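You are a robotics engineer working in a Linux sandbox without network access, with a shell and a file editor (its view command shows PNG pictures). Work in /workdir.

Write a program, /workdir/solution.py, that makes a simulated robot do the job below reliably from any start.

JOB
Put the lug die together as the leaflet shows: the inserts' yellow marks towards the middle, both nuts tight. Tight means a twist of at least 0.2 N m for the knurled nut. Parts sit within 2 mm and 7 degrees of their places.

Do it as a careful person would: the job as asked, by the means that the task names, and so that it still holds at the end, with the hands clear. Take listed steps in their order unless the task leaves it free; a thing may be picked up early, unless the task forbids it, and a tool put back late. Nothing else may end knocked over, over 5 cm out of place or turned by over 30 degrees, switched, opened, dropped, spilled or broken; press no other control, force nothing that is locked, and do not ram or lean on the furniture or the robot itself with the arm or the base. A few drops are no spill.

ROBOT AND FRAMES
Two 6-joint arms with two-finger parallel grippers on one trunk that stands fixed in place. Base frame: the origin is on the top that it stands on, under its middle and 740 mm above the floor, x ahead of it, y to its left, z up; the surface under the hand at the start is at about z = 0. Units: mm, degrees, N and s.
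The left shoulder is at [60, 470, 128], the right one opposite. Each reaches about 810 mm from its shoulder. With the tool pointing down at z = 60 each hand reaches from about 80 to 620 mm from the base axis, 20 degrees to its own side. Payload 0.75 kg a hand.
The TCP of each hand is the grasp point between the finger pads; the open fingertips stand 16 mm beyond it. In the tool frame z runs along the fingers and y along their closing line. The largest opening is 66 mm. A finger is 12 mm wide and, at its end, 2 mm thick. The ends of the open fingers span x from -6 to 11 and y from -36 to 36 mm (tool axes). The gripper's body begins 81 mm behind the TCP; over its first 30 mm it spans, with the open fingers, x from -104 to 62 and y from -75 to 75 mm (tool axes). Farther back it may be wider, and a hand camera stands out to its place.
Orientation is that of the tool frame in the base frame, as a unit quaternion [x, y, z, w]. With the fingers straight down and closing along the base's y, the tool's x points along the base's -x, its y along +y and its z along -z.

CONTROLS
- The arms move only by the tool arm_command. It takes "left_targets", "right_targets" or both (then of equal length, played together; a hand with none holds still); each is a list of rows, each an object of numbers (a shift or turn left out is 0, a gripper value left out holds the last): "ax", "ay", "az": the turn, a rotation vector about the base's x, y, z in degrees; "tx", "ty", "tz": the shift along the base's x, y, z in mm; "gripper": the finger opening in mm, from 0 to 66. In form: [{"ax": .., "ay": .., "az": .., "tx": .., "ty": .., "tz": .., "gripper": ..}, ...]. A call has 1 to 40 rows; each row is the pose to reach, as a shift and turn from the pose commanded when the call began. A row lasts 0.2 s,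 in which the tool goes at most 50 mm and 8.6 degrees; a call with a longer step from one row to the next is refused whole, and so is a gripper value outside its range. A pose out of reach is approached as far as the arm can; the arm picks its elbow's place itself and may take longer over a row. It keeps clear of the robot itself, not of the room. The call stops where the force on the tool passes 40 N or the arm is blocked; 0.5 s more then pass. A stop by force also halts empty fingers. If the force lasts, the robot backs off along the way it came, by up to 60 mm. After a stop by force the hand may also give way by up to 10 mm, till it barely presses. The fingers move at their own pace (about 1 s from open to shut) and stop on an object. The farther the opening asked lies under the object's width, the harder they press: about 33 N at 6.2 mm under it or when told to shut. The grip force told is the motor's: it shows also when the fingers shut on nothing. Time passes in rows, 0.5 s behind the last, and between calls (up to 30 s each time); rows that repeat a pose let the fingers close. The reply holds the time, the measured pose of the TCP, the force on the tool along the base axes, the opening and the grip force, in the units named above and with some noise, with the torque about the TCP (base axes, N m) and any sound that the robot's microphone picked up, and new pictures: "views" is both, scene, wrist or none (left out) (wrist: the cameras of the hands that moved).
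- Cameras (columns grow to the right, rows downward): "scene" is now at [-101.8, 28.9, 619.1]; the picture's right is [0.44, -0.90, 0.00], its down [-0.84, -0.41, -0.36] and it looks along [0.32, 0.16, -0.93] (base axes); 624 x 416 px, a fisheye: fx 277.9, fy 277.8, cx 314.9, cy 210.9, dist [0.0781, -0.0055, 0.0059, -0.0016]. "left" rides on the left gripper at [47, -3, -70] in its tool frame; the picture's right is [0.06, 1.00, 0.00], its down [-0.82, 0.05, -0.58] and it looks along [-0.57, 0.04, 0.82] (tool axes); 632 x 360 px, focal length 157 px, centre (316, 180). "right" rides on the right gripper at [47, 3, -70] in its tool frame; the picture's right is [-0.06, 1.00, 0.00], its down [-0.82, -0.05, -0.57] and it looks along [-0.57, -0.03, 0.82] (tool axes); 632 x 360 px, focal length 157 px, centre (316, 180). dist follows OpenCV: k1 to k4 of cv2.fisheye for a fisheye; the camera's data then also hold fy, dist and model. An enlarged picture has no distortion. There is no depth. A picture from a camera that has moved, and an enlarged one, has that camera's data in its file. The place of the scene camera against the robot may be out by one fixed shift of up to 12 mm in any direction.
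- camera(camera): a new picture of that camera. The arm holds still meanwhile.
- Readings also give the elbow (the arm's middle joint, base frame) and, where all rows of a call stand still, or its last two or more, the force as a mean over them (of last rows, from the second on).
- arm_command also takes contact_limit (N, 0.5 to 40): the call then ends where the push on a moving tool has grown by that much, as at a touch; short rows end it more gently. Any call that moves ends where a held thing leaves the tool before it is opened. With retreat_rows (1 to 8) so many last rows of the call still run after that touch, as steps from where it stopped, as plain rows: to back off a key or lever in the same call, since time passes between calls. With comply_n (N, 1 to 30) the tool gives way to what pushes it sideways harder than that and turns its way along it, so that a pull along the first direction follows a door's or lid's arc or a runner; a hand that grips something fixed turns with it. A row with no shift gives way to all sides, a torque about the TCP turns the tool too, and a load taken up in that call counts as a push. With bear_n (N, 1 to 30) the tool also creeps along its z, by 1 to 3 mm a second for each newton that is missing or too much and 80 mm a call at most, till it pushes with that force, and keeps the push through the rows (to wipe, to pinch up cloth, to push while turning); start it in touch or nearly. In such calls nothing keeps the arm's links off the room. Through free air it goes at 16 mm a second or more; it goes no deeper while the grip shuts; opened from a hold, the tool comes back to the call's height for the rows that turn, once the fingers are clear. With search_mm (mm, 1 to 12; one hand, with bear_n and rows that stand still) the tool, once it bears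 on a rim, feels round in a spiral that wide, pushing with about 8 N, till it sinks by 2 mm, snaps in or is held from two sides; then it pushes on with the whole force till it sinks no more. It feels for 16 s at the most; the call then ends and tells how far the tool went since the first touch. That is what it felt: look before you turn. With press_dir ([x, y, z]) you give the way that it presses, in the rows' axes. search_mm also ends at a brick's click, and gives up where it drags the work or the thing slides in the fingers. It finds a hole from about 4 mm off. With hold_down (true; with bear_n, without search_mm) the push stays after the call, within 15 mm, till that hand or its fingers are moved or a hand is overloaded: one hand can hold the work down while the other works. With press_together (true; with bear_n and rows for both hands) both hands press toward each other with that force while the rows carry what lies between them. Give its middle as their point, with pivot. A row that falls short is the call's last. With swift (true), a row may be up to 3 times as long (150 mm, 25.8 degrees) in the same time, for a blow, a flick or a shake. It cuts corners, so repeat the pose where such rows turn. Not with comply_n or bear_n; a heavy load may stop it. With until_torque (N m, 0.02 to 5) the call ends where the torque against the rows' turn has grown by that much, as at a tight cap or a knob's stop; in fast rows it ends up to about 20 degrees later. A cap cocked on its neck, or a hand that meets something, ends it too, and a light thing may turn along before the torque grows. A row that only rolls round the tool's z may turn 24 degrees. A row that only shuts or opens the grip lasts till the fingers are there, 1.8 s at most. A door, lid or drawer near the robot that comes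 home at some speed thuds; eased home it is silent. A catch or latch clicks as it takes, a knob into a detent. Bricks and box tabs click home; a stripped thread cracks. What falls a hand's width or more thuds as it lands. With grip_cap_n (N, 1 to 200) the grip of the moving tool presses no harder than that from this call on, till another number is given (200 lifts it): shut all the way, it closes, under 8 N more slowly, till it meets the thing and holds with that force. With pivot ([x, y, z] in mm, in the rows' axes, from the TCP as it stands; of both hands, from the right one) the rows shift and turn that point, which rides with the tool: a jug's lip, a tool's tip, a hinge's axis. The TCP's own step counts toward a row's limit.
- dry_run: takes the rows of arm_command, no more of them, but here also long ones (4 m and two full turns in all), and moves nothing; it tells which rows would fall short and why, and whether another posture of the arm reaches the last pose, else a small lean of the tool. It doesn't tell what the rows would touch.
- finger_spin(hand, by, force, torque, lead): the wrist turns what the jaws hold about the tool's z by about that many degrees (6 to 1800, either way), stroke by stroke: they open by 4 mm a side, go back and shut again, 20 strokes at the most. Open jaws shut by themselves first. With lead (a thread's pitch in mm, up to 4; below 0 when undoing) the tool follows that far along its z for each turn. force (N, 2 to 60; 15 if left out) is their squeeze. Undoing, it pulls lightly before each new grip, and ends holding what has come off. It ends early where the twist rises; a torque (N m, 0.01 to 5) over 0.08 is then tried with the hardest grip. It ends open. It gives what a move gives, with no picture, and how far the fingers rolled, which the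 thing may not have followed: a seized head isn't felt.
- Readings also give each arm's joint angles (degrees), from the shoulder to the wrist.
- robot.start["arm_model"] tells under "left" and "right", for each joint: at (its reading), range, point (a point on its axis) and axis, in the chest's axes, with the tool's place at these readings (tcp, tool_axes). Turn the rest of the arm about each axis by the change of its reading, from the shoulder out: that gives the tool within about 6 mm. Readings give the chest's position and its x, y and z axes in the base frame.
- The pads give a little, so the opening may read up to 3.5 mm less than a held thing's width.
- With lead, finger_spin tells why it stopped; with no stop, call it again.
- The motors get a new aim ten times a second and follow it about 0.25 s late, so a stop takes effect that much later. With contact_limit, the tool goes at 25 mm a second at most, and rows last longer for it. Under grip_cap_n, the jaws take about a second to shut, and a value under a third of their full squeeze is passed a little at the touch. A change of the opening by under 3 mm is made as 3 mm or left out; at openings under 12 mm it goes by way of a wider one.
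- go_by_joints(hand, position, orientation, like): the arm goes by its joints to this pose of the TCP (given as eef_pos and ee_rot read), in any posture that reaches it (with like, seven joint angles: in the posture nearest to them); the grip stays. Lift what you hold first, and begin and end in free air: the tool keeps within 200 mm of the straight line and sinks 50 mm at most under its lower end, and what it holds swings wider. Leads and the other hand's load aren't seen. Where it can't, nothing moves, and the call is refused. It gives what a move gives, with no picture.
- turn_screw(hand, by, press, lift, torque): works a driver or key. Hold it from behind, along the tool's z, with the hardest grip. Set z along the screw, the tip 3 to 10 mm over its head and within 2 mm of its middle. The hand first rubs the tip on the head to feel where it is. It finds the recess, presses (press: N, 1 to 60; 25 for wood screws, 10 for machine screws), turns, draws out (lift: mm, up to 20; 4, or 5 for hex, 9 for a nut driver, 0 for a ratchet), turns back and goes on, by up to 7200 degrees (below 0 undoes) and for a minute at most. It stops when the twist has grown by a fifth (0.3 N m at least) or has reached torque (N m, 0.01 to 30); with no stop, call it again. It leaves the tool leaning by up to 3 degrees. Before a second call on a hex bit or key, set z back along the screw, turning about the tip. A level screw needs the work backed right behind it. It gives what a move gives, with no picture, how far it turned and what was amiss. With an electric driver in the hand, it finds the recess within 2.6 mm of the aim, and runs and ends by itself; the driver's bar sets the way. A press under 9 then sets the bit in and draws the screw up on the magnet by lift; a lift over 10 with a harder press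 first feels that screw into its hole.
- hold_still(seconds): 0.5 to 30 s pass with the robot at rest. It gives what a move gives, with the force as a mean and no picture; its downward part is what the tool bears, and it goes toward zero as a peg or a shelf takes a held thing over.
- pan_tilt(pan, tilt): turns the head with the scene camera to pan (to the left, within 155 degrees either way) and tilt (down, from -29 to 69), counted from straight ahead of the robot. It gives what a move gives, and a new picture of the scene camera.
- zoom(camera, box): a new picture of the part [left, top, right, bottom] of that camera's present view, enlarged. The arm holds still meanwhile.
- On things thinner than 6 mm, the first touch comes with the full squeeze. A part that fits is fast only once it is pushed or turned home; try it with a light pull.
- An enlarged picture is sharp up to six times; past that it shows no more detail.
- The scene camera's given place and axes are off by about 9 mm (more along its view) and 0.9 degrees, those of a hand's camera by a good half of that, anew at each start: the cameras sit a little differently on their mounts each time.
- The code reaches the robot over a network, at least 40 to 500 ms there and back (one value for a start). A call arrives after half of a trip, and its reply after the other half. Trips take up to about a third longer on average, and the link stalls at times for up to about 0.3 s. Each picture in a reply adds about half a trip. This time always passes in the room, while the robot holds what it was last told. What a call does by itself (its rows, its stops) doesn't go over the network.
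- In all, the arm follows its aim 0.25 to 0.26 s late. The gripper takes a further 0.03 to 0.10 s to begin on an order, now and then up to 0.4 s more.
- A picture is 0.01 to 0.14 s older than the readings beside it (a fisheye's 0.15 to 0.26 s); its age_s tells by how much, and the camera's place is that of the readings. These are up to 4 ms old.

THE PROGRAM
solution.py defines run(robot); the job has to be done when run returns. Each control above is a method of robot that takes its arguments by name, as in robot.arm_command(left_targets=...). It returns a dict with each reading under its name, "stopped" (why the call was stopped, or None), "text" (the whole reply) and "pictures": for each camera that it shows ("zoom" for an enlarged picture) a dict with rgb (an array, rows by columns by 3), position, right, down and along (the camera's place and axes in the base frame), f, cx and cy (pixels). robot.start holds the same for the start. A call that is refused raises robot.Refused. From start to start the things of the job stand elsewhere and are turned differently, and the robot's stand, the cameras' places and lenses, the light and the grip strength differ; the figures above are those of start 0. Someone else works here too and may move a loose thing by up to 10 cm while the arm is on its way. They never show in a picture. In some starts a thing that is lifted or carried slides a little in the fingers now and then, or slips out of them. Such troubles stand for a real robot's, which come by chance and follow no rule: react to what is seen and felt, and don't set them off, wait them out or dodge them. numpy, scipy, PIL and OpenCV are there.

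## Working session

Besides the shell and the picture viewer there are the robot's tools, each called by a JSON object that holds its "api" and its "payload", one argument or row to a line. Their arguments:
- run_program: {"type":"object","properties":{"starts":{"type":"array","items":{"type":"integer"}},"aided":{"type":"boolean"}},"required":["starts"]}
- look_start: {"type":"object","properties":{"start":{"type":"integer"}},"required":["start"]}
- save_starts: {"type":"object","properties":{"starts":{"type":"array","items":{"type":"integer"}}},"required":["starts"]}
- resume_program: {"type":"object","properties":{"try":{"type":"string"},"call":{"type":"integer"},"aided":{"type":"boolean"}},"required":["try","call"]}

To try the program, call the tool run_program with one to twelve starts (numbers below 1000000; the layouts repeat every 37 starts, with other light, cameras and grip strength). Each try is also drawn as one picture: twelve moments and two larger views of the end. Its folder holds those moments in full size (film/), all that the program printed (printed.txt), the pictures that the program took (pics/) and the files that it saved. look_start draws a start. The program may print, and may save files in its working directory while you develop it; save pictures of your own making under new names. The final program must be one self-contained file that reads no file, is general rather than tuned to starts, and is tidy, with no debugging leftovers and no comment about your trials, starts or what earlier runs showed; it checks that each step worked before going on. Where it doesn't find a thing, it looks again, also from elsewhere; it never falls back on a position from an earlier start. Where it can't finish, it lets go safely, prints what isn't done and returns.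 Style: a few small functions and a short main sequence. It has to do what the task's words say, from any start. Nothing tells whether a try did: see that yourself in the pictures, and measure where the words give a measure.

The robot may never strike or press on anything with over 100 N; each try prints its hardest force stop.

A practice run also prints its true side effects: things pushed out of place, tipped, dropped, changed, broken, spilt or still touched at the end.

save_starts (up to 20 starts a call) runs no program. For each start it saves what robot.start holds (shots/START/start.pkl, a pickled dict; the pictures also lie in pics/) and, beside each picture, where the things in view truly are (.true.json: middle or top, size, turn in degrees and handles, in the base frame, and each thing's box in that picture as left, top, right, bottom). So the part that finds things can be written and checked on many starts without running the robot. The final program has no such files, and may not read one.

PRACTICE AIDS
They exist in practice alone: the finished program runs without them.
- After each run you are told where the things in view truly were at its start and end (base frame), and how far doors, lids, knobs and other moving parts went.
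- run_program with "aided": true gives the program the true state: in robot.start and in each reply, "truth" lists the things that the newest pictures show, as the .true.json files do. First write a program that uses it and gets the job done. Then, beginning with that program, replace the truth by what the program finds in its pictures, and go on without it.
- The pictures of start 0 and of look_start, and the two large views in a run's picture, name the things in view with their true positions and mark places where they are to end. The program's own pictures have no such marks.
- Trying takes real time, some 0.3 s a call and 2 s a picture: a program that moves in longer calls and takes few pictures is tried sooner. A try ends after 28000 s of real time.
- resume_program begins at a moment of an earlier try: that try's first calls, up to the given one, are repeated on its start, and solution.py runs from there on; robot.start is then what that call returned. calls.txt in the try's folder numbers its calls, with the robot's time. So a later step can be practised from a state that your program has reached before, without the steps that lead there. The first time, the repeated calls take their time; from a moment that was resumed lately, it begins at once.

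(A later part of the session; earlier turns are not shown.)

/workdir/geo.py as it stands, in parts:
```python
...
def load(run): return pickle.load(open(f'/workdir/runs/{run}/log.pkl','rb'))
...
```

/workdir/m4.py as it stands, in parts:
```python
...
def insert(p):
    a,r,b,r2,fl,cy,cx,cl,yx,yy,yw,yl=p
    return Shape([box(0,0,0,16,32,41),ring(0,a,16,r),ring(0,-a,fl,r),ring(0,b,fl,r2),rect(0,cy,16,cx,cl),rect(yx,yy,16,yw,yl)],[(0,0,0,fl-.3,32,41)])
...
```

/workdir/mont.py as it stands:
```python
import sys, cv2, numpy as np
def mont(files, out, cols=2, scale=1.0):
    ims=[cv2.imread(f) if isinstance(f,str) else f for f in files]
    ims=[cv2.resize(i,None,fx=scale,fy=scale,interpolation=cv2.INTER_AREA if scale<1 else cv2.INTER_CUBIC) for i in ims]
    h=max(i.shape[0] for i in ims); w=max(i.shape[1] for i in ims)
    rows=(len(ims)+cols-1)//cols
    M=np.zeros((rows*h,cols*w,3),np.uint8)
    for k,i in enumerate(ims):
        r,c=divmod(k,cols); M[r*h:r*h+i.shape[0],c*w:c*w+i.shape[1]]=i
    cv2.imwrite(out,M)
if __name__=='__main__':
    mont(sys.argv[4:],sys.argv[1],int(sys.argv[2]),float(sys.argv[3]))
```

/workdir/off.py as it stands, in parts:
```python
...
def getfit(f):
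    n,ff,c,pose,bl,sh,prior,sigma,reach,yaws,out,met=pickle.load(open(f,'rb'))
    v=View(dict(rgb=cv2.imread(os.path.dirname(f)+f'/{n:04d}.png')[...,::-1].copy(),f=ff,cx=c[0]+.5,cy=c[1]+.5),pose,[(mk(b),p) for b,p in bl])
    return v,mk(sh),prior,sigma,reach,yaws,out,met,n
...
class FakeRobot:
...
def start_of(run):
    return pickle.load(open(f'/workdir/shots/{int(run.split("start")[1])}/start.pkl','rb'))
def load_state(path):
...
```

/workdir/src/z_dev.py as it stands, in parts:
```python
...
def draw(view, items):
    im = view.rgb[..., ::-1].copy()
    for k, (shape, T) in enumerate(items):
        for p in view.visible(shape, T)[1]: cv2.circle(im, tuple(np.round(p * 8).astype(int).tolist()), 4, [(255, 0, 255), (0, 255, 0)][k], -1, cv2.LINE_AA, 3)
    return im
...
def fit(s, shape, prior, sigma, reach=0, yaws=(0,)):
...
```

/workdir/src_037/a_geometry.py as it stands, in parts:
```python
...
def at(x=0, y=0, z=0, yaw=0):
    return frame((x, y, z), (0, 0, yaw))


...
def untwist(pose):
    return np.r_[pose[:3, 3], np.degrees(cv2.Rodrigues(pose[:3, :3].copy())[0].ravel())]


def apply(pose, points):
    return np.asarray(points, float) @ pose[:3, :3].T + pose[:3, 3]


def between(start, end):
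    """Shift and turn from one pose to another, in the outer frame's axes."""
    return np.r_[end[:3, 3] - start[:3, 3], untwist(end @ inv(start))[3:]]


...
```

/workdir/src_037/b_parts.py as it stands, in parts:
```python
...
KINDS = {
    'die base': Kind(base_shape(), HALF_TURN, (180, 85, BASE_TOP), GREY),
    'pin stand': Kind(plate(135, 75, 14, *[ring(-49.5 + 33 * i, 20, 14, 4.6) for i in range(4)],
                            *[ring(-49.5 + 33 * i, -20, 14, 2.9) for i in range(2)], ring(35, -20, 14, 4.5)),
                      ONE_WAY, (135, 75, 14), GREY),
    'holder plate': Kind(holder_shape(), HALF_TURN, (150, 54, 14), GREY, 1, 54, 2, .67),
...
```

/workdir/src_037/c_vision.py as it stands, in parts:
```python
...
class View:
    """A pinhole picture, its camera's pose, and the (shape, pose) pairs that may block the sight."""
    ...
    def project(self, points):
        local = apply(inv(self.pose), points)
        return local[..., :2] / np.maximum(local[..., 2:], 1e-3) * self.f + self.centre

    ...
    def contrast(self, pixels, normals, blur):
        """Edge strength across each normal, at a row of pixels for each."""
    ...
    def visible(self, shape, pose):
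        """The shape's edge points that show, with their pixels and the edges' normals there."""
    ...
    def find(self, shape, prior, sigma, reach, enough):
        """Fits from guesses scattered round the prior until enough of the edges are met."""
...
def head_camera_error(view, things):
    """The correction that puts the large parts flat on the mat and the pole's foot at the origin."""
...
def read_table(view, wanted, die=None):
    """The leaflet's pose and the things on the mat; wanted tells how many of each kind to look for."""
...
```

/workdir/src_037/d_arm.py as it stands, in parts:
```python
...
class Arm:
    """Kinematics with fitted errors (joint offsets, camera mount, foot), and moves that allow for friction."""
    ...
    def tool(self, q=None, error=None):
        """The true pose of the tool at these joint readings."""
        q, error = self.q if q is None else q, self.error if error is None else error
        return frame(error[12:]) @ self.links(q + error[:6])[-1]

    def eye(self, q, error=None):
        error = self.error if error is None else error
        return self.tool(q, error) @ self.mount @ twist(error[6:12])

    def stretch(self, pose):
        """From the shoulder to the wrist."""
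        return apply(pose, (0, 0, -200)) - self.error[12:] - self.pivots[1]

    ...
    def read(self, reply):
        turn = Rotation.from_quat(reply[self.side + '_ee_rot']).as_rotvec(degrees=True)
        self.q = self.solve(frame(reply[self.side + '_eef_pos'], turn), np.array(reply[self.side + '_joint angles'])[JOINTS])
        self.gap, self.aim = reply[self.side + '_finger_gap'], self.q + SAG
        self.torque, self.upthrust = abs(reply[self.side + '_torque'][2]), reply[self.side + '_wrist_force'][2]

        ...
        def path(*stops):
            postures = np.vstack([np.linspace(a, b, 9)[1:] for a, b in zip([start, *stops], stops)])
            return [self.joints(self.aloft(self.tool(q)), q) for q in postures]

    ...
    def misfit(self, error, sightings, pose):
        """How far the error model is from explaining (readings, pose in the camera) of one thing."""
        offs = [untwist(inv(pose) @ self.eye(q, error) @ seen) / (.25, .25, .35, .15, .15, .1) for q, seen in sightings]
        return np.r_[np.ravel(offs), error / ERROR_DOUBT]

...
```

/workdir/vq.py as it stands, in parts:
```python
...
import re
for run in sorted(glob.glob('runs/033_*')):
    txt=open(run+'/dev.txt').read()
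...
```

View /tmp/m.png

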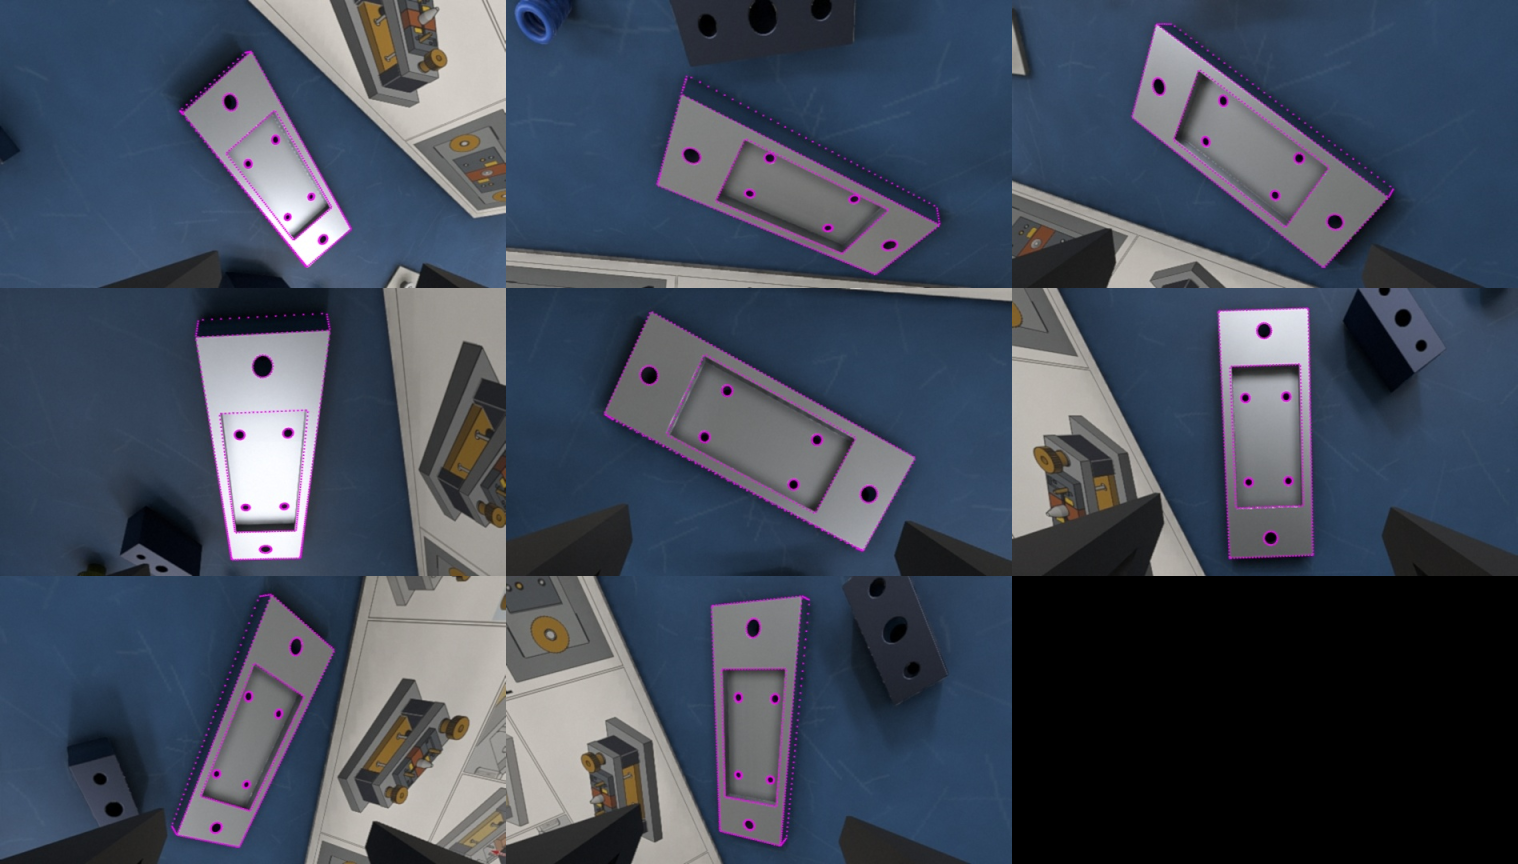

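```bash
cd /workdir; ls shots | tr '\n' ' '; ls runs/037_start93 | head -20 | tr '\n' ' '; cat > cal.py <<'EOF'
from off import *
import re
def sightings_of(run, side, nmax=None):
    log={n:o for n,name,k,o in pickle.load(open(f'runs/{run}/log.pkl','rb'))}
    st=sorted(glob.glob(f'runs/{run}/state*.pkl'))
    if st: cell=load_state(st[0])[0]; arm=cell.arms[side=='right']; start=cell.robot.start
    else: start=start_of(run); arm=Arm(FakeRobot(start),side)
    ks={n:k for n,name,k,o in pickle.load(open(f'runs/{run}/log.pkl','rb'))}
    fs={}
    for f in sorted(glob.glob(f'runs/{run}/fits/*_find.pkl')):
        n=int(os.path.basename(f)[:4]); d=pickle.load(open(f,'rb'))
        if ks[n].get('camera')==side and (n not in fs or d[-1]>=fs[n][-1] ) and d[8]==3: fs[n]=d
    out=[]
    for n,d in fs.items():
        if d[-1]<=.7: continue
        m=n-1
        arm.read(log[m]); out.append((n,arm.q.copy(),inv(d[3])@d[-2],d[3],d[-2],d[6]))
    return arm,out,log
EOF
python3 - <<'EOF'
import os; os.chdir('/workdir')
print(os.path.exists('shots/93'))
EOF
```

```text
0 1 10 11 12 13 14 15 16 17 18 19 2 3 4 5 6 7 8 9 calls.txt dev.txt film film.png fits log.pkl map0019.pkl map0019.png map0076.pkl map0076.png map0133.pkl map0133.png map0190.pkl map0190.png map0247.pkl map0247.png pics printed.txt solution.py False
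```

{"api": "save_starts", "payload": {
  "starts": [93,91]
}}

```text
shots/93: start.pkl, pics/000_scene.true.json, pics/000_right.true.json, pics/000_left.true.json
shots/91: start.pkl, pics/000_scene.true.json, pics/000_right.true.json, pics/000_left.true.json
```

```bash
cd /workdir; cat > /tmp/t1.py <<'EOF'
import sys; sys.path.insert(0,'/workdir')
from cal import *
arm,S,log=sightings_of('037_start93','left')
print(len(S))
tr=[t for t in log[S[0][0]]['truth'] if 'holder' in t['name']][0]; print(tr)
S=S[:8]
sg=[(s[1],s[2]) for s in S]
pose=at(353,10,0,65)
# estimate pose from survey text is rough; let the pose be free
def mis(x): 
    P=pose@at(x[15],x[16],0,x[17])
    return np.r_[arm.misfit(x[:15],sg,P),x[15:]/(3,3,.5)]
r=least_squares(mis,np.zeros(18),loss='soft_l1',f_scale=2)
print(r.x)
for s,res in zip(S,mis(r.x)[:48].reshape(8,6)): print(s[0],s[1].round(),res*(.25,.25,.35,.15,.15,.1),'st %.0f'%norm(arm.stretch(arm.tool(s[1]))), 'F',log[s[0]-1]['left_wrist_force'])
EOF
python3 /tmp/t1.py
```

```text
40
{'name': 'holder plate', 'centre': [353.0, 11.0, 7.0], 'size': [150.0, 54.0, 14.0], 'yaw': -115.0, 'tilt': 0, 'foot_top_z': [0.0, 14.0]}
[ 0.43 -0.11  0.04 -0.36  0.59 -0.92 -3.5  -2.57 -3.35  0.64 -0.42 -0.16  4.2  -0.27  0.1  -0.21  0.54  0.14]
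24 [ 56.   8.  95.   2.  48. -95.] [-0.25 -0.27 -0.44 -2.64  0.27  0.04] st 450 F [1.6, -2.8, 0.7]
29 [ 75.  24.  79. -29.  68.  84.] [-0.13  0.24 -0.25 -0.1  -0.01 -0.09] st 504 F [0.5, -1.4, 0.1]
33 [47. 12. 96. 24. 51. 37.] [ 0.53  0.03  0.41 -0.06 -0.1  -0.02] st 449 F [2.9, -2.9, -0.3]
38 [ 41.  26.  74.  29.  74. -85.] [-0.46  0.06  0.49  0.25 -0.09 -0.1 ] st 516 F [-3.9, 2.4, -1.7]
42 [  73.   26.   75.  -28.   72. -100.] [ 0.19 -0.26 -0.51 -1.51 -0.67  0.12] st 516 F [2.7, -9.1, 1.0]
48 [42. 28. 71. 29. 76. 98.] [ 0.08 -0.16  0.89  0.25 -0.42  0.02] st 527 F [-3.8, 4.0, -1.1]
53 [ 73.  25.  77. -28.  71.  -8.] [ 0.01  0.45  0.09 -0.22 -0.1   0.04] st 509 F [0.1, -6.0, 0.3]
58 [ 68.  14.  93. -21.  52. 140.] [ 0.06 -0.01 -0.53 -0.6  -0.23 -0.01] st 458 F [1.9, -3.6, -1.2]
```

```bash
cd /workdir; cat >> /tmp/t1.py <<'EOF'
arm.error=r.x[:15]; P=pose@at(r.x[15],r.x[16],0,r.x[17])
ims=[]
for k,f in ((0,'0024_002'),(4,'0042_010')):
    v,sh,prior,sigma,reach,yaws,out,met,n=getfit(f'runs/037_start93/fits/{f}_find.pkl')
    pred=v.pose@inv(arm.eye(S[k][1]))@P
    p=out
    for i in range(4):
        p,m=v.fit(sh,p,sigma,3 if i==0 else 0); print(untwist(inv(pred)@p),m)
    p2,m2=v.fit(sh,pred,sigma); print('from pred',untwist(inv(pred)@p2),m2, 'f',v.f)
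    im=draw(v,[(sh,out),(sh,pred)],3); px=v.visible(sh,out)[1]*3; a=np.maximum(px.min(0)-30,0).astype(int); b=(px.max(0)+30).astype(int)
    ims.append(im[a[1]:b[1],a[0]:b[0]])
mont(ims,'/tmp/m.png',2)
EOF
python3 /tmp/t1.py | tail -10
```

```text
[-0.26 -0.28 -0.45 -2.68  0.28  0.03] 0.85218
[-0.26 -0.28 -0.45 -2.68  0.28  0.03] 0.852235
[-0.26 -0.28 -0.45 -2.68  0.28  0.03] 0.8503248
[-0.26 -0.28 -0.45 -2.68  0.28  0.03] 0.85038
from pred [-0.22 -0.21 -0.37 -2.37  0.24  0.04] 0.8614786 f 374.1
[ 0.19 -0.26 -0.51 -1.52 -0.67  0.12] 0.89855283
[ 0.19 -0.26 -0.51 -1.52 -0.67  0.12] 0.89855283
[ 0.19 -0.26 -0.51 -1.52 -0.67  0.12] 0.89855283
[ 0.19 -0.26 -0.51 -1.52 -0.67  0.12] 0.89855283
from pred [ 0.19 -0.23 -0.48 -1.39 -0.67  0.12] 0.90237296 f 506.0
```

View /tmp/m.png

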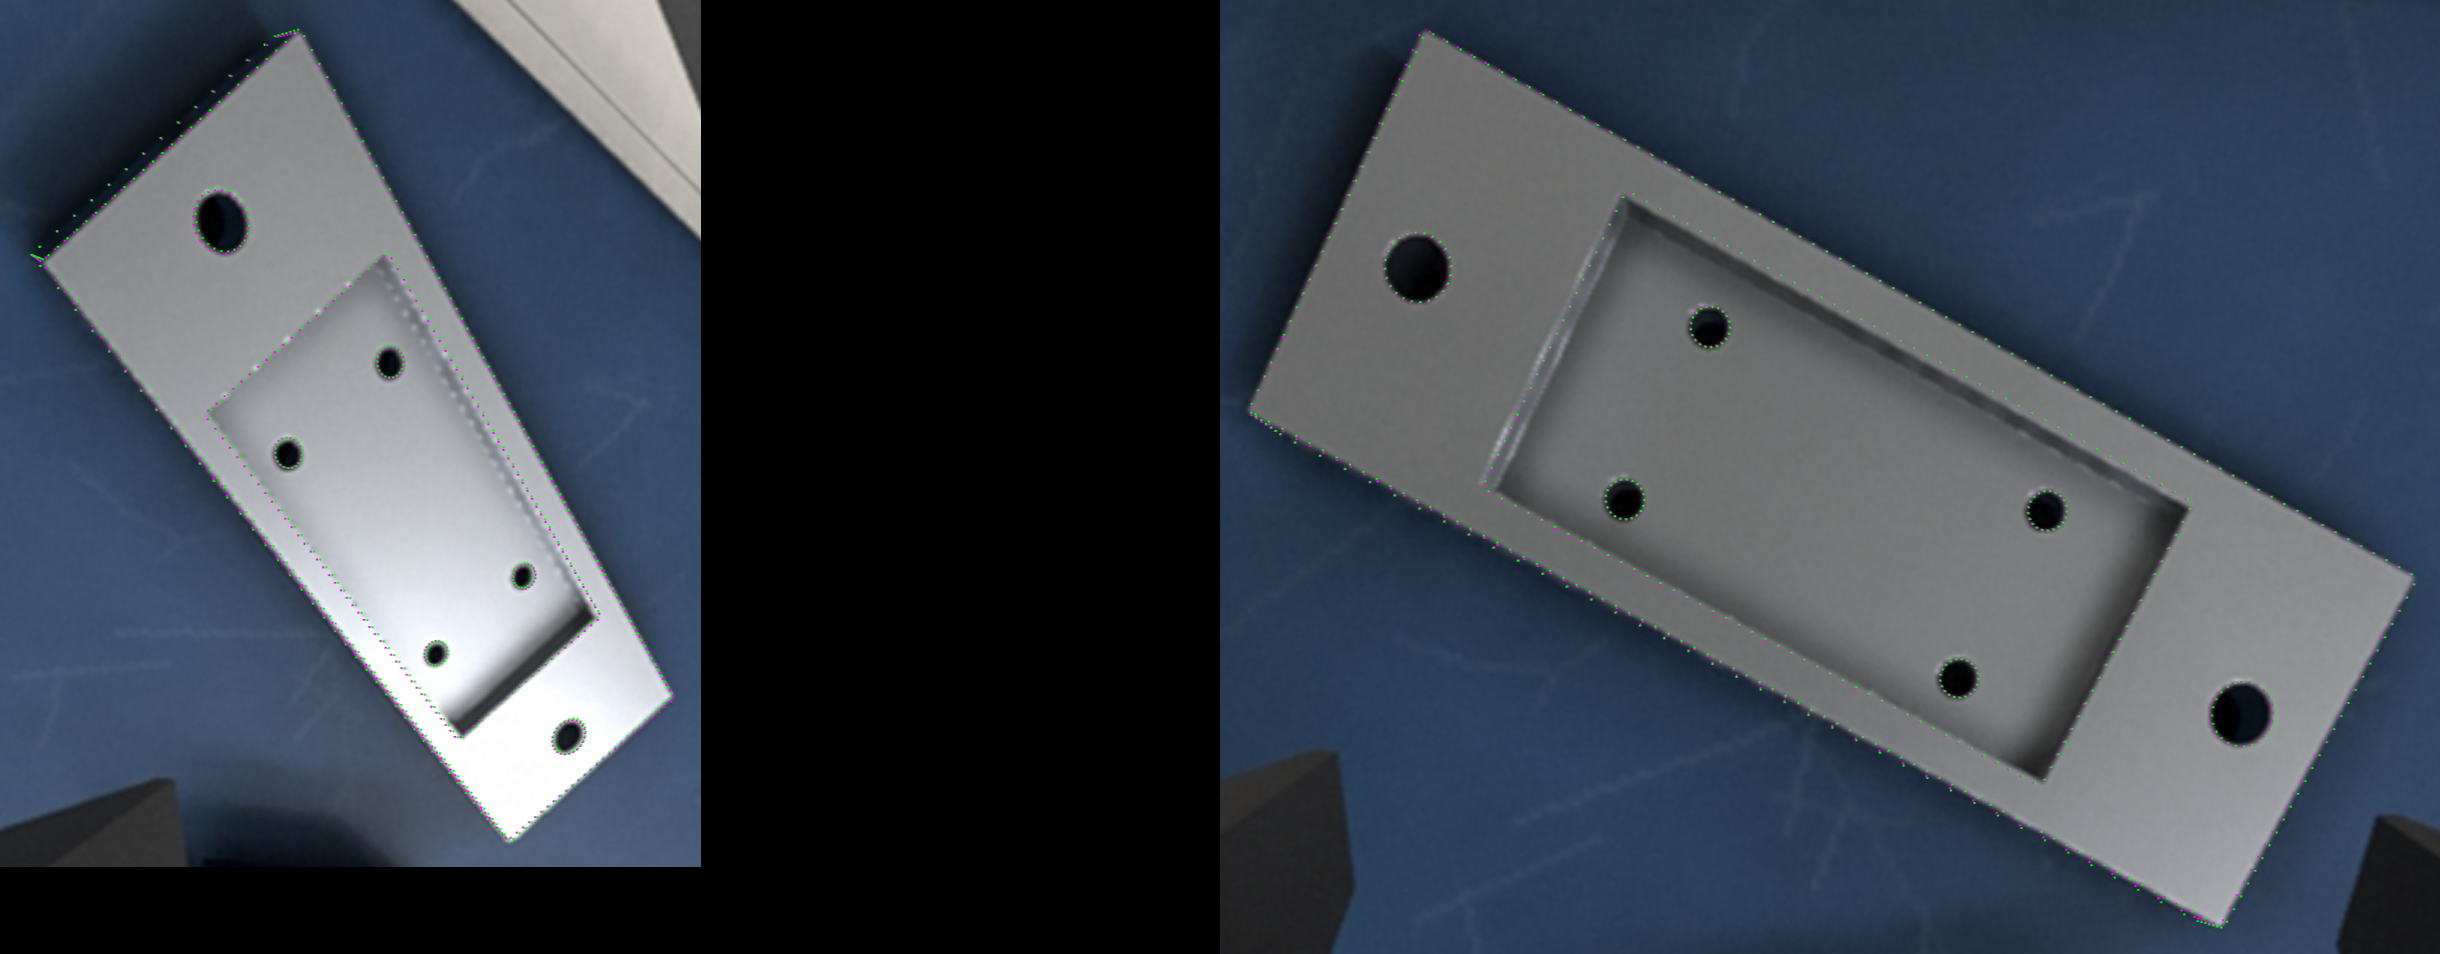

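```bash
cd /workdir; sed -n 238,300p runs/037_start53/dev.txt | cut -c1-200; cat nw.py; python3 nw.py 037_start53 "washer" 925 1010 2>&1 | cut -c1-200 | head -90
```

```text
[889]   fit 132 locate_guest met 0.86 n 25 f 367 [-0.03 -0.05  0.01  0.02 -0.   -0.  ]
[897]   sink 0.28 in 7 [ 0.04  0.14  0.28  0.62 -0.14 -0.29] F [0.6, 0.7, 4.5] gate 
[898]   grip 0 -> 3.0
[899] PUT core pin [26.5 -4.4 62. ] turn 165
[903]   hold 133 met 0.90 best 0.95  [ 0.02 -0.23  0.02  0.12  0.36  0.  ] gap 3.0
[904]   fit 134 locate met 0.75 n 556 f 533 [-0.03  1.39  1.17 -0.46  0.09 -0.26]
[904]   fit 135 locate_guest met 0.80 n 210 f 533 [ 0.01 -0.12  0.    0.   -0.   -0.17]
[924]   sink 2.46 in 19 [ 0.4   0.01  2.46  0.41 -0.41 -0.2 ] F [2.4, 4.4, 2.2] gate 0.6@1.3 0.5@1.3 0.7@1.4 0.7@1.0 0.6@0.9 0.6@1.0 0.7@0.9 0.8@0.6 0.4@-0.2 0.3@-1.4
[925]   grip 15.0 -> 15.0
[926] CHECK
[927]   fit 136 locate met 0.73 n 568 f 509 [ 0.72 -0.13  0.54 -0.29 -0.1   0.35]
[927]   fit 137 locate_guest met 0.88 n 25 f 509 [ 0.   -0.14 -0.01  0.01  0.05 -0.  ]
[927] ===== STEP 16 washer real 1651 robot 1577 sim 1295.6
[927] PICK right washer [ 338.88 -267.12  -25.28] lean 30 q [ 55.   9. 128. -44.  44. 110.] st 320
[931]   fit 138 locate met 0.31 n 242 f 523 [-2.51 -6.8  -1.03  0.    0.01  0.31]
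[932]   fit 139 locate met 0.50 n 234 f 387 [ 2.18 -7.42  1.89 -0.13  0.    0.17]
[932]   fit 140 locate_guest met 0.27 n 62 f 387 [ 0.02 -0.14  0.03 -0.01  0.01 -0.  ]
[942]   sink -0.31 in 9 [-0.08  0.64 -0.31  0.77 -0.53  0.01] F [0.6, 1.5, 3.6] gate 
[943]   grip 0 -> 0.0
[943] TROUBLE fill Trouble the washer was not gripped 
[943] RECOVER
[944]   grip 10.0 -> 10.1
[961] SURVEY 5 [('die', 257, -6, 88), ('pin', 117, -187, -104), ('was', 347, -291, 110), ('nut', 199, -359, 0), ('nut', 296, -402, 0)]
[961] PICK right washer [ 339.01 -267.14  -25.34] lean 30 q [ 55.   9. 128. -44.  44. 110.] st 320
[965]   fit 141 locate met 0.29 n 236 f 522 [-1.22 -5.97  0.5  -0.    0.02  0.28]
[966]   fit 142 locate met 0.56 n 226 f 384 [-4.11 -7.42  1.77 -0.15 -0.02  0.27]
[966]   fit 143 locate_guest met 0.28 n 62 f 384 [-0.02 -0.07  0.02 -0.02  0.   -0.  ]
[974]   sink 0.05 in 7 [-0.27 -0.48  0.05  0.45 -0.69  0.02] F [-0.6, -0.6, 2.4] gate 
[975]   grip 0 -> 16.1
[976] PUT washer [63.  0. 65.] turn 0
[981]   hold 144 met 0.38 best 0.45  [-1.11 -0.95 -0.38  0.   -0.13  0.  ] gap 16.1
[982]   fit 145 locate met 0.72 n 403 f 588 [ 1.78  2.77  0.89  0.13 -0.01  0.47]
[1000]   sink 20.62 in 17 [ 0.13  0.75 20.62  0.65  0.11  0.16] F [-1.6, -5.4, 9.3] gate 1.3@2.1 1.0@1.7 0.7@1.3 0.8@1.1 0.7@0.9 0.7@-0.3 0.7@-0.4 0.7@-0.4 0.7@-0.4 0.8@-0.4
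[1004] TROUBLE fill Trouble the washer has slipped out 
[1004] RECOVER
[1005]   grip 0 -> 1.5
[1006]   grip 11.5 -> 11.6
[1023] SURVEY 5 [('die', 257, -6, 88), ('pin', 117, -187, -104), ('was', 348, -290, 109), ('nut', 199, -359, 0), ('nut', 296, -402, 0)]
[1026] CHECK
[1027]   fit 146 locate met 0.67 n 1198 f 605 [ 1.9   0.6   1.44 -0.48  0.17  0.56]
[1027]   fit 147 locate_guest met 0.27 n 49 f 605 [ 0.32 -0.21  0.06  0.01  0.01  0.  ]
[1027] NOT SEATED
[1030] CHECK
[1031]   fit 148 locate met 0.77 n 798 f 487 [ 0.27 -0.35 -0.06 -0.28 -0.09  0.06]
[1031]   fit 149 locate_guest met 0.28 n 53 f 487 [ 0.7  -0.28 -0.06  0.01  0.03 -0.  ]
[1031] NOT SEATED
[1035] CHECK
[1036]   fit 150 locate met 0.81 n 967 f 620 [ 0.06  0.54  1.05 -0.4   0.09 -0.01]
[1036]   fit 151 locate_guest met 0.36 n 48 f 620 [-0.09 -0.07 -0.03 -0.01 -0.02  0.  ]
[1036] NOT SEATED
[1039] CHECK
[1040]   fit 152 locate met 0.75 n 861 f 519 [-0.07  0.53  0.42  0.13 -0.01 -0.1 ]
[1040]   fit 153 locate_guest met 0.36 n 47 f 519 [ 0.91 -0.05 -0.93  0.01  0.08 -0.  ]
[1040] NOT SEATED
[1040] TROUBLE fill Trouble the washer has not stayed in its place 
[1040] RECOVER
[1041]   grip 66 -> 65.7
[1058] SURVEY 5 [('die', 257, -6, 88), ('pin', 117, -187, -105), ('was', 348, -290, 109), ('nut', 199, -359, 0), ('nut', 296, -402, 0)]
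[1058] PICK right washer [ 356.17 -313.57   93.92] lean 30 q [  11.    9.  128.   40.   46. -113.] st 318
[1062]   fit 154 locate met 0.11 n 232 f 498 [-7.47  1.18 -0.1   0.   -0.01 -0.78]
[1063]   fit 155 locate met 0.62 n 236 f 369 [-10.26  -9.46   2.04  -0.15   0.19   0.01]
[1063]   fit 156 locate_guest met 0.19 n 62 f 369 [-0.02  0.03 -0.01 -0.    0.    0.  ]
[1074]   sink 0.34 in 10 [ 0.13 -0.18  0.34  0.02 -0.52 -0.3 ] F [1.4, -0.6, 3.6] gate 
from tr import *
run,name=sys.argv[1],sys.argv[2]
last=None
for n,nm,k,o in pickle.load(open(f'runs/{run}/log.pkl','rb')):
    th=things(o.get('truth',[]))
    P=sorted((tuple(int(c) for c in t['centre']),int(t['tilt'])) for t in th if t['name']==name)
    if P and P!=last and int(sys.argv[3])<=n<=int(sys.argv[4]): print(n,P)
    if P: last=P
937 [((354, -270, 18), 29), ((373, -317, 15), 0)]
938 [((352, -271, 18), 35), ((373, -317, 15), 0)]
939 [((352, -271, 18), 46), ((373, -317, 15), 0)]
940 [((349, -272, 13), 62), ((373, -317, 15), 0)]
943 [((351, -266, 13), 60), ((373, -317, 15), 0)]
945 [((350, -267, 13), 61), ((373, -317, 15), 0)]
971 [((350, -266, 13), 58), ((373, -317, 15), 0)]
975 [((351, -264, 13), 53), ((373, -317, 15), 0)]
976 [((351, -263, 40), 53), ((373, -317, 15), 0)]
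977 [((350, -265, 112), 53), ((373, -317, 15), 0)]
978 [((267, 47, 114), 52), ((373, -317, 15), 0)]
979 [((260, 59, 115), 54), ((373, -317, 15), 0)]
980 [((259, 61, 98), 54), ((373, -317, 15), 0)]
983 [((256, 63, 99), 54), ((373, -317, 15), 0)]
984 [((256, 64, 98), 54), ((373, -317, 15), 0)]
985 [((256, 64, 95), 54), ((373, -317, 15), 0)]
986 [((256, 64, 94), 54), ((373, -317, 15), 0)]
987 [((256, 65, 93), 49), ((373, -317, 15), 0)]
988 [((254, 63, 90), 44), ((373, -317, 15), 0)]
989 [((254, 62, 89), 43), ((373, -317, 15), 0)]
991 [((254, 63, 89), 39), ((373, -317, 15), 0)]
992 [((254, 63, 89), 36), ((373, -317, 15), 0)]
993 [((254, 63, 88), 31), ((373, -317, 15), 0)]
994 [((254, 63, 88), 30), ((373, -317, 15), 0)]
995 [((254, 63, 88), 29), ((373, -317, 15), 0)]
996 [((251, 63, 88), 87), ((373, -317, 15), 0)]
999 [((252, 63, 88), 86), ((373, -317, 15), 0)]
1001 [((251, 66, 89), 90), ((373, -317, 15), 0)]
1002 [((254, 64, 108), 89), ((373, -317, 15), 0)]
1003 [((256, 66, 109), 90), ((373, -317, 15), 0)]
1004 [((257, 65, 99), 90), ((373, -317, 15), 0)]
1006 [((299, 155, 9), 90), ((373, -317, 15), 0)]
```

```bash
cd /workdir; f=runs/037_start53/fits; ls $f | grep -E "^09(31|32|65|66)|^106[23]" | grep jpg; python3 mont.py /tmp/m.png 2 1.2 $f/0931_138_locate.jpg $f/0932_139_locate.jpg $f/0966_142_locate.jpg $f/1063_155_locate.jpg; grep -h -A3 "PICK .* washer" runs/03[37]_*/dev.txt | grep -E "fit" | awk '{print $4,$6}' | tr '\n' ';'
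```

```text
0931_138_locate.jpg
0932_139_locate.jpg
0932_140_locate_guest.jpg
0965_141_locate.jpg
0966_142_locate.jpg
0966_143_locate_guest.jpg
1062_154_locate.jpg
1063_155_locate.jpg
1063_156_locate_guest.jpg
locate 0.92;locate_guest 0.82;locate 0.89;locate_guest 0.82;locate 0.90;locate_guest 0.79;locate 0.73;locate_guest 0.79;locate 0.86;locate_guest 0.88;locate 0.93;locate_guest 0.80;locate 0.93;locate_guest 0.86;locate 0.89;locate_guest 0.84;locate 0.88;locate_guest 0.88;locate 0.77;locate_guest 0.88;locate 0.88;locate_guest 0.80;locate 0.93;locate_guest 0.87;locate 0.94;locate_guest 0.90;locate 0.79;locate_guest 0.75;locate 0.89;locate_guest 0.76;locate 0.92;locate_guest 0.83;locate 0.88;locate_guest 0.89;locate 0.74;locate_guest 0.84;locate 0.48;locate 0.91;locate_guest 0.85;locate 0.92;locate_guest 0.92;locate 0.84;locate_guest 0.92;locate 0.90;locate_guest 0.73;locate 0.86;locate_guest 0.88;locate 0.89;locate_guest 0.79;locate 0.92;locate_guest 0.86;locate 0.88;locate_guest 0.83;locate 0.31;locate 0.50;locate_guest 0.27;locate 0.29;locate 0.56;locate_guest 0.28;locate 0.11;locate 0.62;locate_guest 0.19;locate 0.88;locate_guest 0.79;locate 0.94;locate_guest 0.84;locate 0.86;locate_guest 0.85;locate 0.89;locate_guest 0.74;locate 0.97;locate_guest 0.93;locate 0.80;locate_guest 0.79;locate 0.93;locate_guest 0.77;locate 0.81;locate_guest 0.83;locate 0.80;locate_guest 0.86;locate 0.94;locate_guest 0.83;locate 0.80;locate_guest 0.81;locate 0.92;locate_guest 0.83;
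```

View /tmp/m.png

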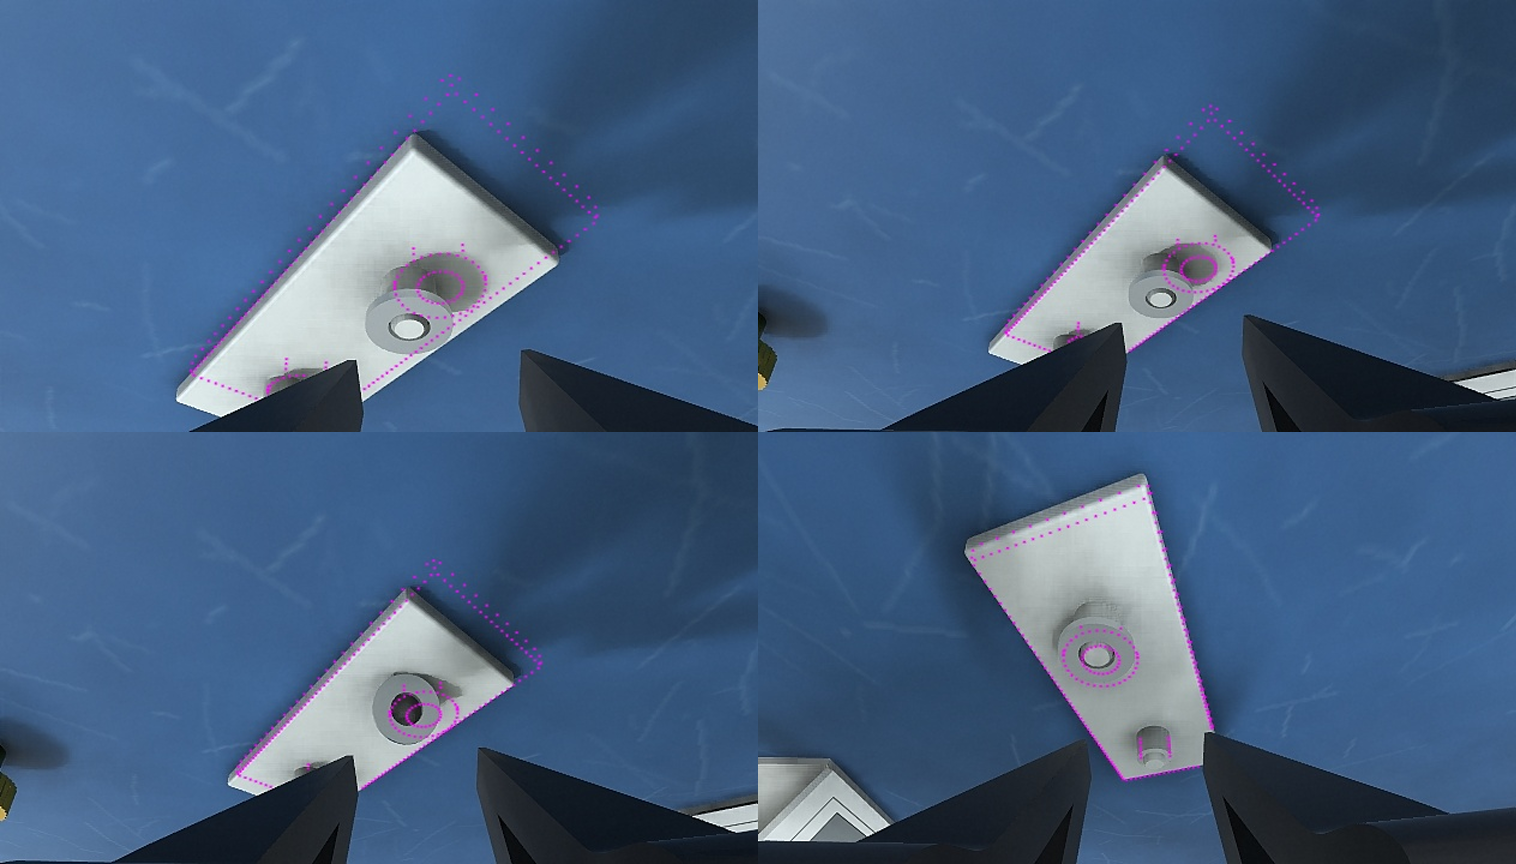

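```bash
cd /workdir; cat > sw.py <<'EOF'
from off import *
old=View.sweep
def planar(self, shape, pose, reach, yaws=(0,)):
    scale = self.f / apply(inv(self.pose), pose[:3, 3])[2]
    blur = max(1.5, round(reach * scale / 16))
    steps = np.arange(-reach, reach + .01, blur / scale)
    slides = np.array([(x, y, 0) for x, y in product(steps, steps) if np.hypot(x, y) <= reach])
    best, found = -1, pose
    for yaw in yaws:
        guess = pose @ at(yaw=yaw)
        points, _, normals = self.visible(shape, guess)
        if len(points) < 5:
            continue
        thin = slice(None, None, max(1, len(points) // 150))
        g = self.contrast(self.project(apply(guess, points[thin, None] + slides)), normals[thin], blur)
        score = (g / (g + 2.5)).mean(0) * (1 - .15 * (norm(slides, axis=1) / reach) ** 2)
        if score.max() > best:
            best, found = score.max(), guess @ at(*slides[score.argmax()])
    return found
if __name__=='__main__':
    for f in ('0932_139','0966_142','1063_155'):
        v,sh,prior,sigma,reach,yaws,out,met,n=getfit(f'runs/037_start53/fits/{f}_locate.pkl')
        for s in (old,planar):
            View.sweep=s; t=time.time(); p,m=v.fit(sh,prior,sigma,reach,yaws); print(f,s.__name__,untwist(inv(prior)@p),'%.2f'%m,'%.2fs'%(time.time()-t))
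    rng=np.random.default_rng(1)
    fs=sorted(glob.glob('runs/037_*/fits/*_locate.pkl')); rng.shuffle(fs)
    res=[]
    for f in fs[:160]:
        v,sh,prior,sigma,reach,yaws,out,met,n=getfit(f)
        if met<.6: continue
        a=rng.uniform(0,6.28); r=rng.uniform(5,17); pr=prior.copy(); pr[:2,3]=out[:2,3]; pr=pr@at(r*np.cos(a),r*np.sin(a),0,rng.normal()*2)
        row=[met,r]
        for s in (old,planar):
            View.sweep=s; p,m=v.fit(sh,pr,sigma,20,range(-9,10,3)); row+=[norm(between(out,p)[:3]),m]
        res.append(row)
        if row[2]>1 or row[4]>1: print(f[5:],np.array(row),len(sh.edges))
    res=np.array(res); print(len(res),(res[:,2]<1).mean(),(res[:,4]<1).mean())
EOF
timeout 550 python3 sw.py
```

```text
0932_139 sweep [ 2.18 -7.42  1.89 -0.13  0.    0.17] 0.50 0.16s
0932_139 planar [-12.76  -7.35   2.04  -0.14   0.05   0.14] 0.96 0.22s
0966_142 sweep [-4.11 -7.42  1.77 -0.15 -0.02  0.27] 0.56 0.15s
0966_142 planar [-10.47  -7.56   1.6   -0.16  -0.01   0.14] 0.65 0.21s
1063_155 sweep [-10.26  -9.46   2.04  -0.15   0.19   0.01] 0.62 0.09s
1063_155 planar [-12.98  -9.09   3.02  -0.01  -0.09   0.17] 0.81 0.17s
037_start87/fits/0571_132_locate.pkl [ 0.79 15.7   8.88  0.49  0.04  0.78] 1846
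037_start79/fits/0986_166_locate.pkl [ 0.68 14.5   1.27  0.69  0.01  0.68] 3220
037_start55/fits/0459_079_locate.pkl [0.84 9.45 1.26 0.61 0.01 0.84] 1767
037_start79/fits/0805_134_locate.pkl [0.66 9.96 4.35 0.36 0.01 0.66] 3006
037_start87/fits/0815_148_locate.pkl [0.65 8.92 2.94 0.53 0.82 0.63] 3006
037_start76/fits/0163_063_locate.pkl [ 0.79 16.91 18.08  0.3   0.02  0.79] 798
037_start52/fits/0920_154_locate.pkl [ 0.71 16.22  6.74  0.15  0.03  0.71] 3162
037_start50/fits/0482_079_locate.pkl [ 0.85 14.46 14.39  0.33  0.    0.85] 1767
037_start51/fits/0239_089_locate.pkl [ 0.91 11.21  2.01  0.68  0.01  0.91] 1048
037_start55/fits/0267_046_locate.pkl [ 0.9  16.77  9.65  0.42  0.01  0.9 ] 1432
037_start75/fits/1006_169_locate.pkl [ 0.65 16.4   9.2   0.25  0.03  0.65] 3220
037_start50/fits/0387_065_locate.pkl [ 0.76 10.34  7.    0.31  0.14  0.8 ] 1560
037_start50/fits/0122_035_locate.pkl [ 0.88 14.59 16.51  0.46  0.    0.88] 548
037_start55/fits/0441_078_locate.pkl [ 0.79 10.23  7.64  0.46  0.    0.79] 1688
037_start76/fits/1004_171_locate.pkl [ 0.61 15.19  1.36  0.43  0.01  0.61] 3220
037_start76/fits/0918_157_locate.pkl [ 0.93 10.19  4.66  0.5   0.    0.93] 334
037_start75/fits/0562_111_locate.pkl [ 0.62 16.35 10.72  0.41  0.15  0.62] 2444
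037_start51/fits/0848_175_locate.pkl [ 0.73 15.36  7.78  0.23  0.01  0.73] 3104
037_start75/fits/0986_165_locate.pkl [ 0.75 16.92  1.95  0.48  0.01  0.75] 3220
037_start50/fits/0548_088_locate.pkl [0.84 8.57 1.36 0.63 0.02 0.85] 1846
037_start87/fits/0840_152_locate.pkl [ 0.64 14.61  6.    0.24  0.01  0.64] 3006
037_start55/fits/0426_076_locate.pkl [0.93 6.33 2.19 0.86 0.01 0.93] 79
037_start52/fits/0256_068_locate.pkl [ 0.9  14.83  9.56  0.39  0.    0.9 ] 1432
037_start53/fits/0761_114_locate.pkl [ 0.8  16.66 13.58  0.39 12.59  0.42] 2725
037_start55/fits/0222_041_locate.pkl [ 0.86 15.96 16.19  0.31  0.    0.85] 1048
037_start75/fits/0798_135_locate.pkl [ 0.69 15.3  11.65  0.42  0.03  0.7 ] 3006
037_start87/fits/0859_154_locate.pkl [ 0.75 13.63 11.89  0.37  0.01  0.75] 3026
037_start74/fits/0804_116_locate.pkl [ 0.67 16.35 10.57  0.36  0.05  0.67] 3026
037_start52/fits/1016_169_locate.pkl [ 0.67 15.66  5.85  0.41  0.08  0.68] 3330
037_start79/fits/1028_171_locate.pkl [ 0.72 16.2  12.7   0.42  0.01  0.72] 3330
037_start87/fits/0415_109_locate.pkl [ 0.8  16.65 14.92  0.29  0.01  0.8 ] 1560
037_start53/fits/0842_122_locate.pkl [ 0.74 14.67  2.4   0.46  0.03  0.74] 3026
037_start87/fits/0987_177_locate.pkl [ 0.69 13.35  5.99  0.25  0.03  0.69] 3162
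037_start79/fits/0396_089_locate.pkl [ 0.8  13.72  7.61  0.35  0.    0.8 ] 1624
037_start87/fits/0703_137_locate.pkl [0.66 9.98 7.13 0.46 0.02 0.66] 2444
037_start79/fits/0153_058_locate.pkl [0.76 9.45 1.18 0.72 0.94 0.63] 798
037_start51/fits/0994_194_locate.pkl [ 0.69 16.53  3.7   0.36  0.01  0.69] 3440
037_start74/fits/0965_146_locate.pkl [ 0.66 16.06  9.85  0.33  0.04  0.66] 3220
037_start74/fits/0704_105_locate.pkl [ 0.65 10.48 10.69  0.31  0.02  0.66] 2725
037_start50/fits/0767_108_locate.pkl [ 0.76 16.99 10.56  0.48  0.02  0.76] 3006
037_start75/fits/0423_098_locate.pkl [ 0.91 14.73  1.74  0.49  0.04  0.91] 79
037_start79/fits/0915_155_locate.pkl [ 0.69 12.88  9.73  0.33  0.02  0.7 ] 3104
037_start74/fits/0895_135_locate.pkl [ 0.64 14.3   8.33  0.36  0.06  0.63] 3104
037_start51/fits/0680_149_locate.pkl [ 0.78 11.33  8.18  0.41  0.01  0.78] 2725
159 0.7232704402515723 0.9937106918238994
```

```bash
cd /workdir; cat > sw2.py <<'EOF'
from sw import *
rng=np.random.default_rng(0)
cnt=[0]; _f=View.fit
def fit(*a,**k): cnt[0]+=1; return _f(*a,**k)
View.fit=fit
res=[]
for run in sorted(glob.glob('runs/037_*'))+sorted(glob.glob('runs/033_*')):
    seen={}
    for f in sorted(glob.glob(run+'/fits/*_find.pkl')):
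        n=os.path.basename(f)[:4]
        seen.setdefault(n,f)
    for n,f in list(seen.items())[:16]:
        v,sh,prior,sigma,reach,yaws,out,met,n=getfit(f)
        if reach<35: continue
        row=[reach]; ps=[]
        for s in (old,planar):
            View.sweep=s; cnt[0]=0; p,m=v.find(sh,prior,np.array(sigma),reach,.8); row+=[m,cnt[0]//2]; ps.append(p)
        row.append(norm(between(*ps)[:3])); res.append(row)
        if row[2]>1 or row[4]>1 or row[5]>1: print(f[5:],np.array(row),flush=True)
res=np.array(res); print(len(res),res.mean(0))
EOF
timeout 560 python3 sw2.py
```

```text
037_start53/fits/0066_019_find.pkl [35.    0.86  4.    0.86  1.    0.  ]
037_start74/fits/0023_001_find.pkl [45.    0.91  2.    0.91  1.    0.  ]
037_start76/fits/0023_001_find.pkl [45.    0.46 12.    0.87  1.    3.22]
037_start76/fits/0027_025_find.pkl [45.    0.86  2.    0.88  1.    0.09]
033_start53/fits/0066_019_find.pkl [35.    0.83  2.    0.83  1.    0.  ]
033_start54/fits/0064_017_find.pkl [45.    0.8  12.    0.8  10.    0.35]
033_start55/fits/0063_017_find.pkl [45.    0.8   1.    0.8   2.    0.03]
033_start81/fits/0071_019_find.pkl [35.    0.75 12.    0.75 12.    0.  ]
033_start82/fits/0063_017_find.pkl [45.    0.84  2.    0.84  3.    0.01]
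033_start84/fits/0064_017_find.pkl [45.    0.8  12.    0.76 12.    0.2 ]
033_start84/fits/0069_041_find.pkl [35.    0.78 12.    0.78 12.    0.  ]
97 [40.05  0.86  1.64  0.86  1.46  0.05]
```

```bash
cd /workdir; cat > sw3.py <<'EOF'
from sw import *
from tr import things as tth
for run in sorted(glob.glob('runs/037_*')):
    f=sorted(glob.glob(run+'/map*.pkl'))[0]; ff,c,pose=pickle.load(open(f,'rb')); rgb=cv2.imread(f[:-3]+'png')[...,::-1].copy()
    outs=[]
    for s in (old,planar):
        View.sweep=s; t=time.time()
        v=View(dict(rgb=rgb,f=ff,cx=c[0]+.5,cy=c[1]+.5),pose.copy())
        wanted={name:k.count for name,k in KINDS.items() if k.face}
        e=head_camera_error(v,read_table(v,wanted)[1]); v.pose=e@v.pose
        leaf,th=read_table(v,wanted); outs.append((leaf,th,time.time()-t))
    (l0,t0,a),(l1,t1,b)=outs
    d=[min(norm(x.pose[:3,3]-y.pose[:3,3]) for y in t1 if y.name==x.name) for x in t0]
    print(run,len(t0),len(t1),'max d %.1f'%max(d),'leaf',between(l0,l1)[[0,1,5]],'%.1f %.1f'%(a,b),flush=True)
EOF
timeout 560 python3 sw3.py
```

```text
runs/037_start50 15 15 max d 0.0 leaf [ 0. -0.  0.] 5.6 6.2
runs/037_start51 15 15 max d 0.0 leaf [-0. -0.  0.] 5.4 6.7
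runs/037_start52 15 15 max d 0.0 leaf [-0.01 -0.   -0.  ] 6.0 6.3
runs/037_start53 15 15 max d 0.0 leaf [0. 0. 0.] 5.4 6.4
runs/037_start55 15 15 max d 0.0 leaf [-0. -0.  0.] 5.4 6.2
runs/037_start74 15 15 max d 0.0 leaf [ 0. -0.  0.] 5.4 6.5
runs/037_start75 15 15 max d 0.0 leaf [-0. -0.  0.] 5.4 6.4
runs/037_start76 15 15 max d 0.0 leaf [ 0. -0.  0.] 5.8 7.1
runs/037_start79 15 15 max d 0.0 leaf [-0. -0.  0.] 5.7 6.5
runs/037_start87 15 15 max d 0.0 leaf [-0.  0.  0.] 5.8 6.8
runs/037_start91 15 15 max d 0.0 leaf [0. 0. 0.] 5.6 6.9
runs/037_start93 15 15 max d 0.0 leaf [ 0. -0.  0.] 5.9 7.1
```

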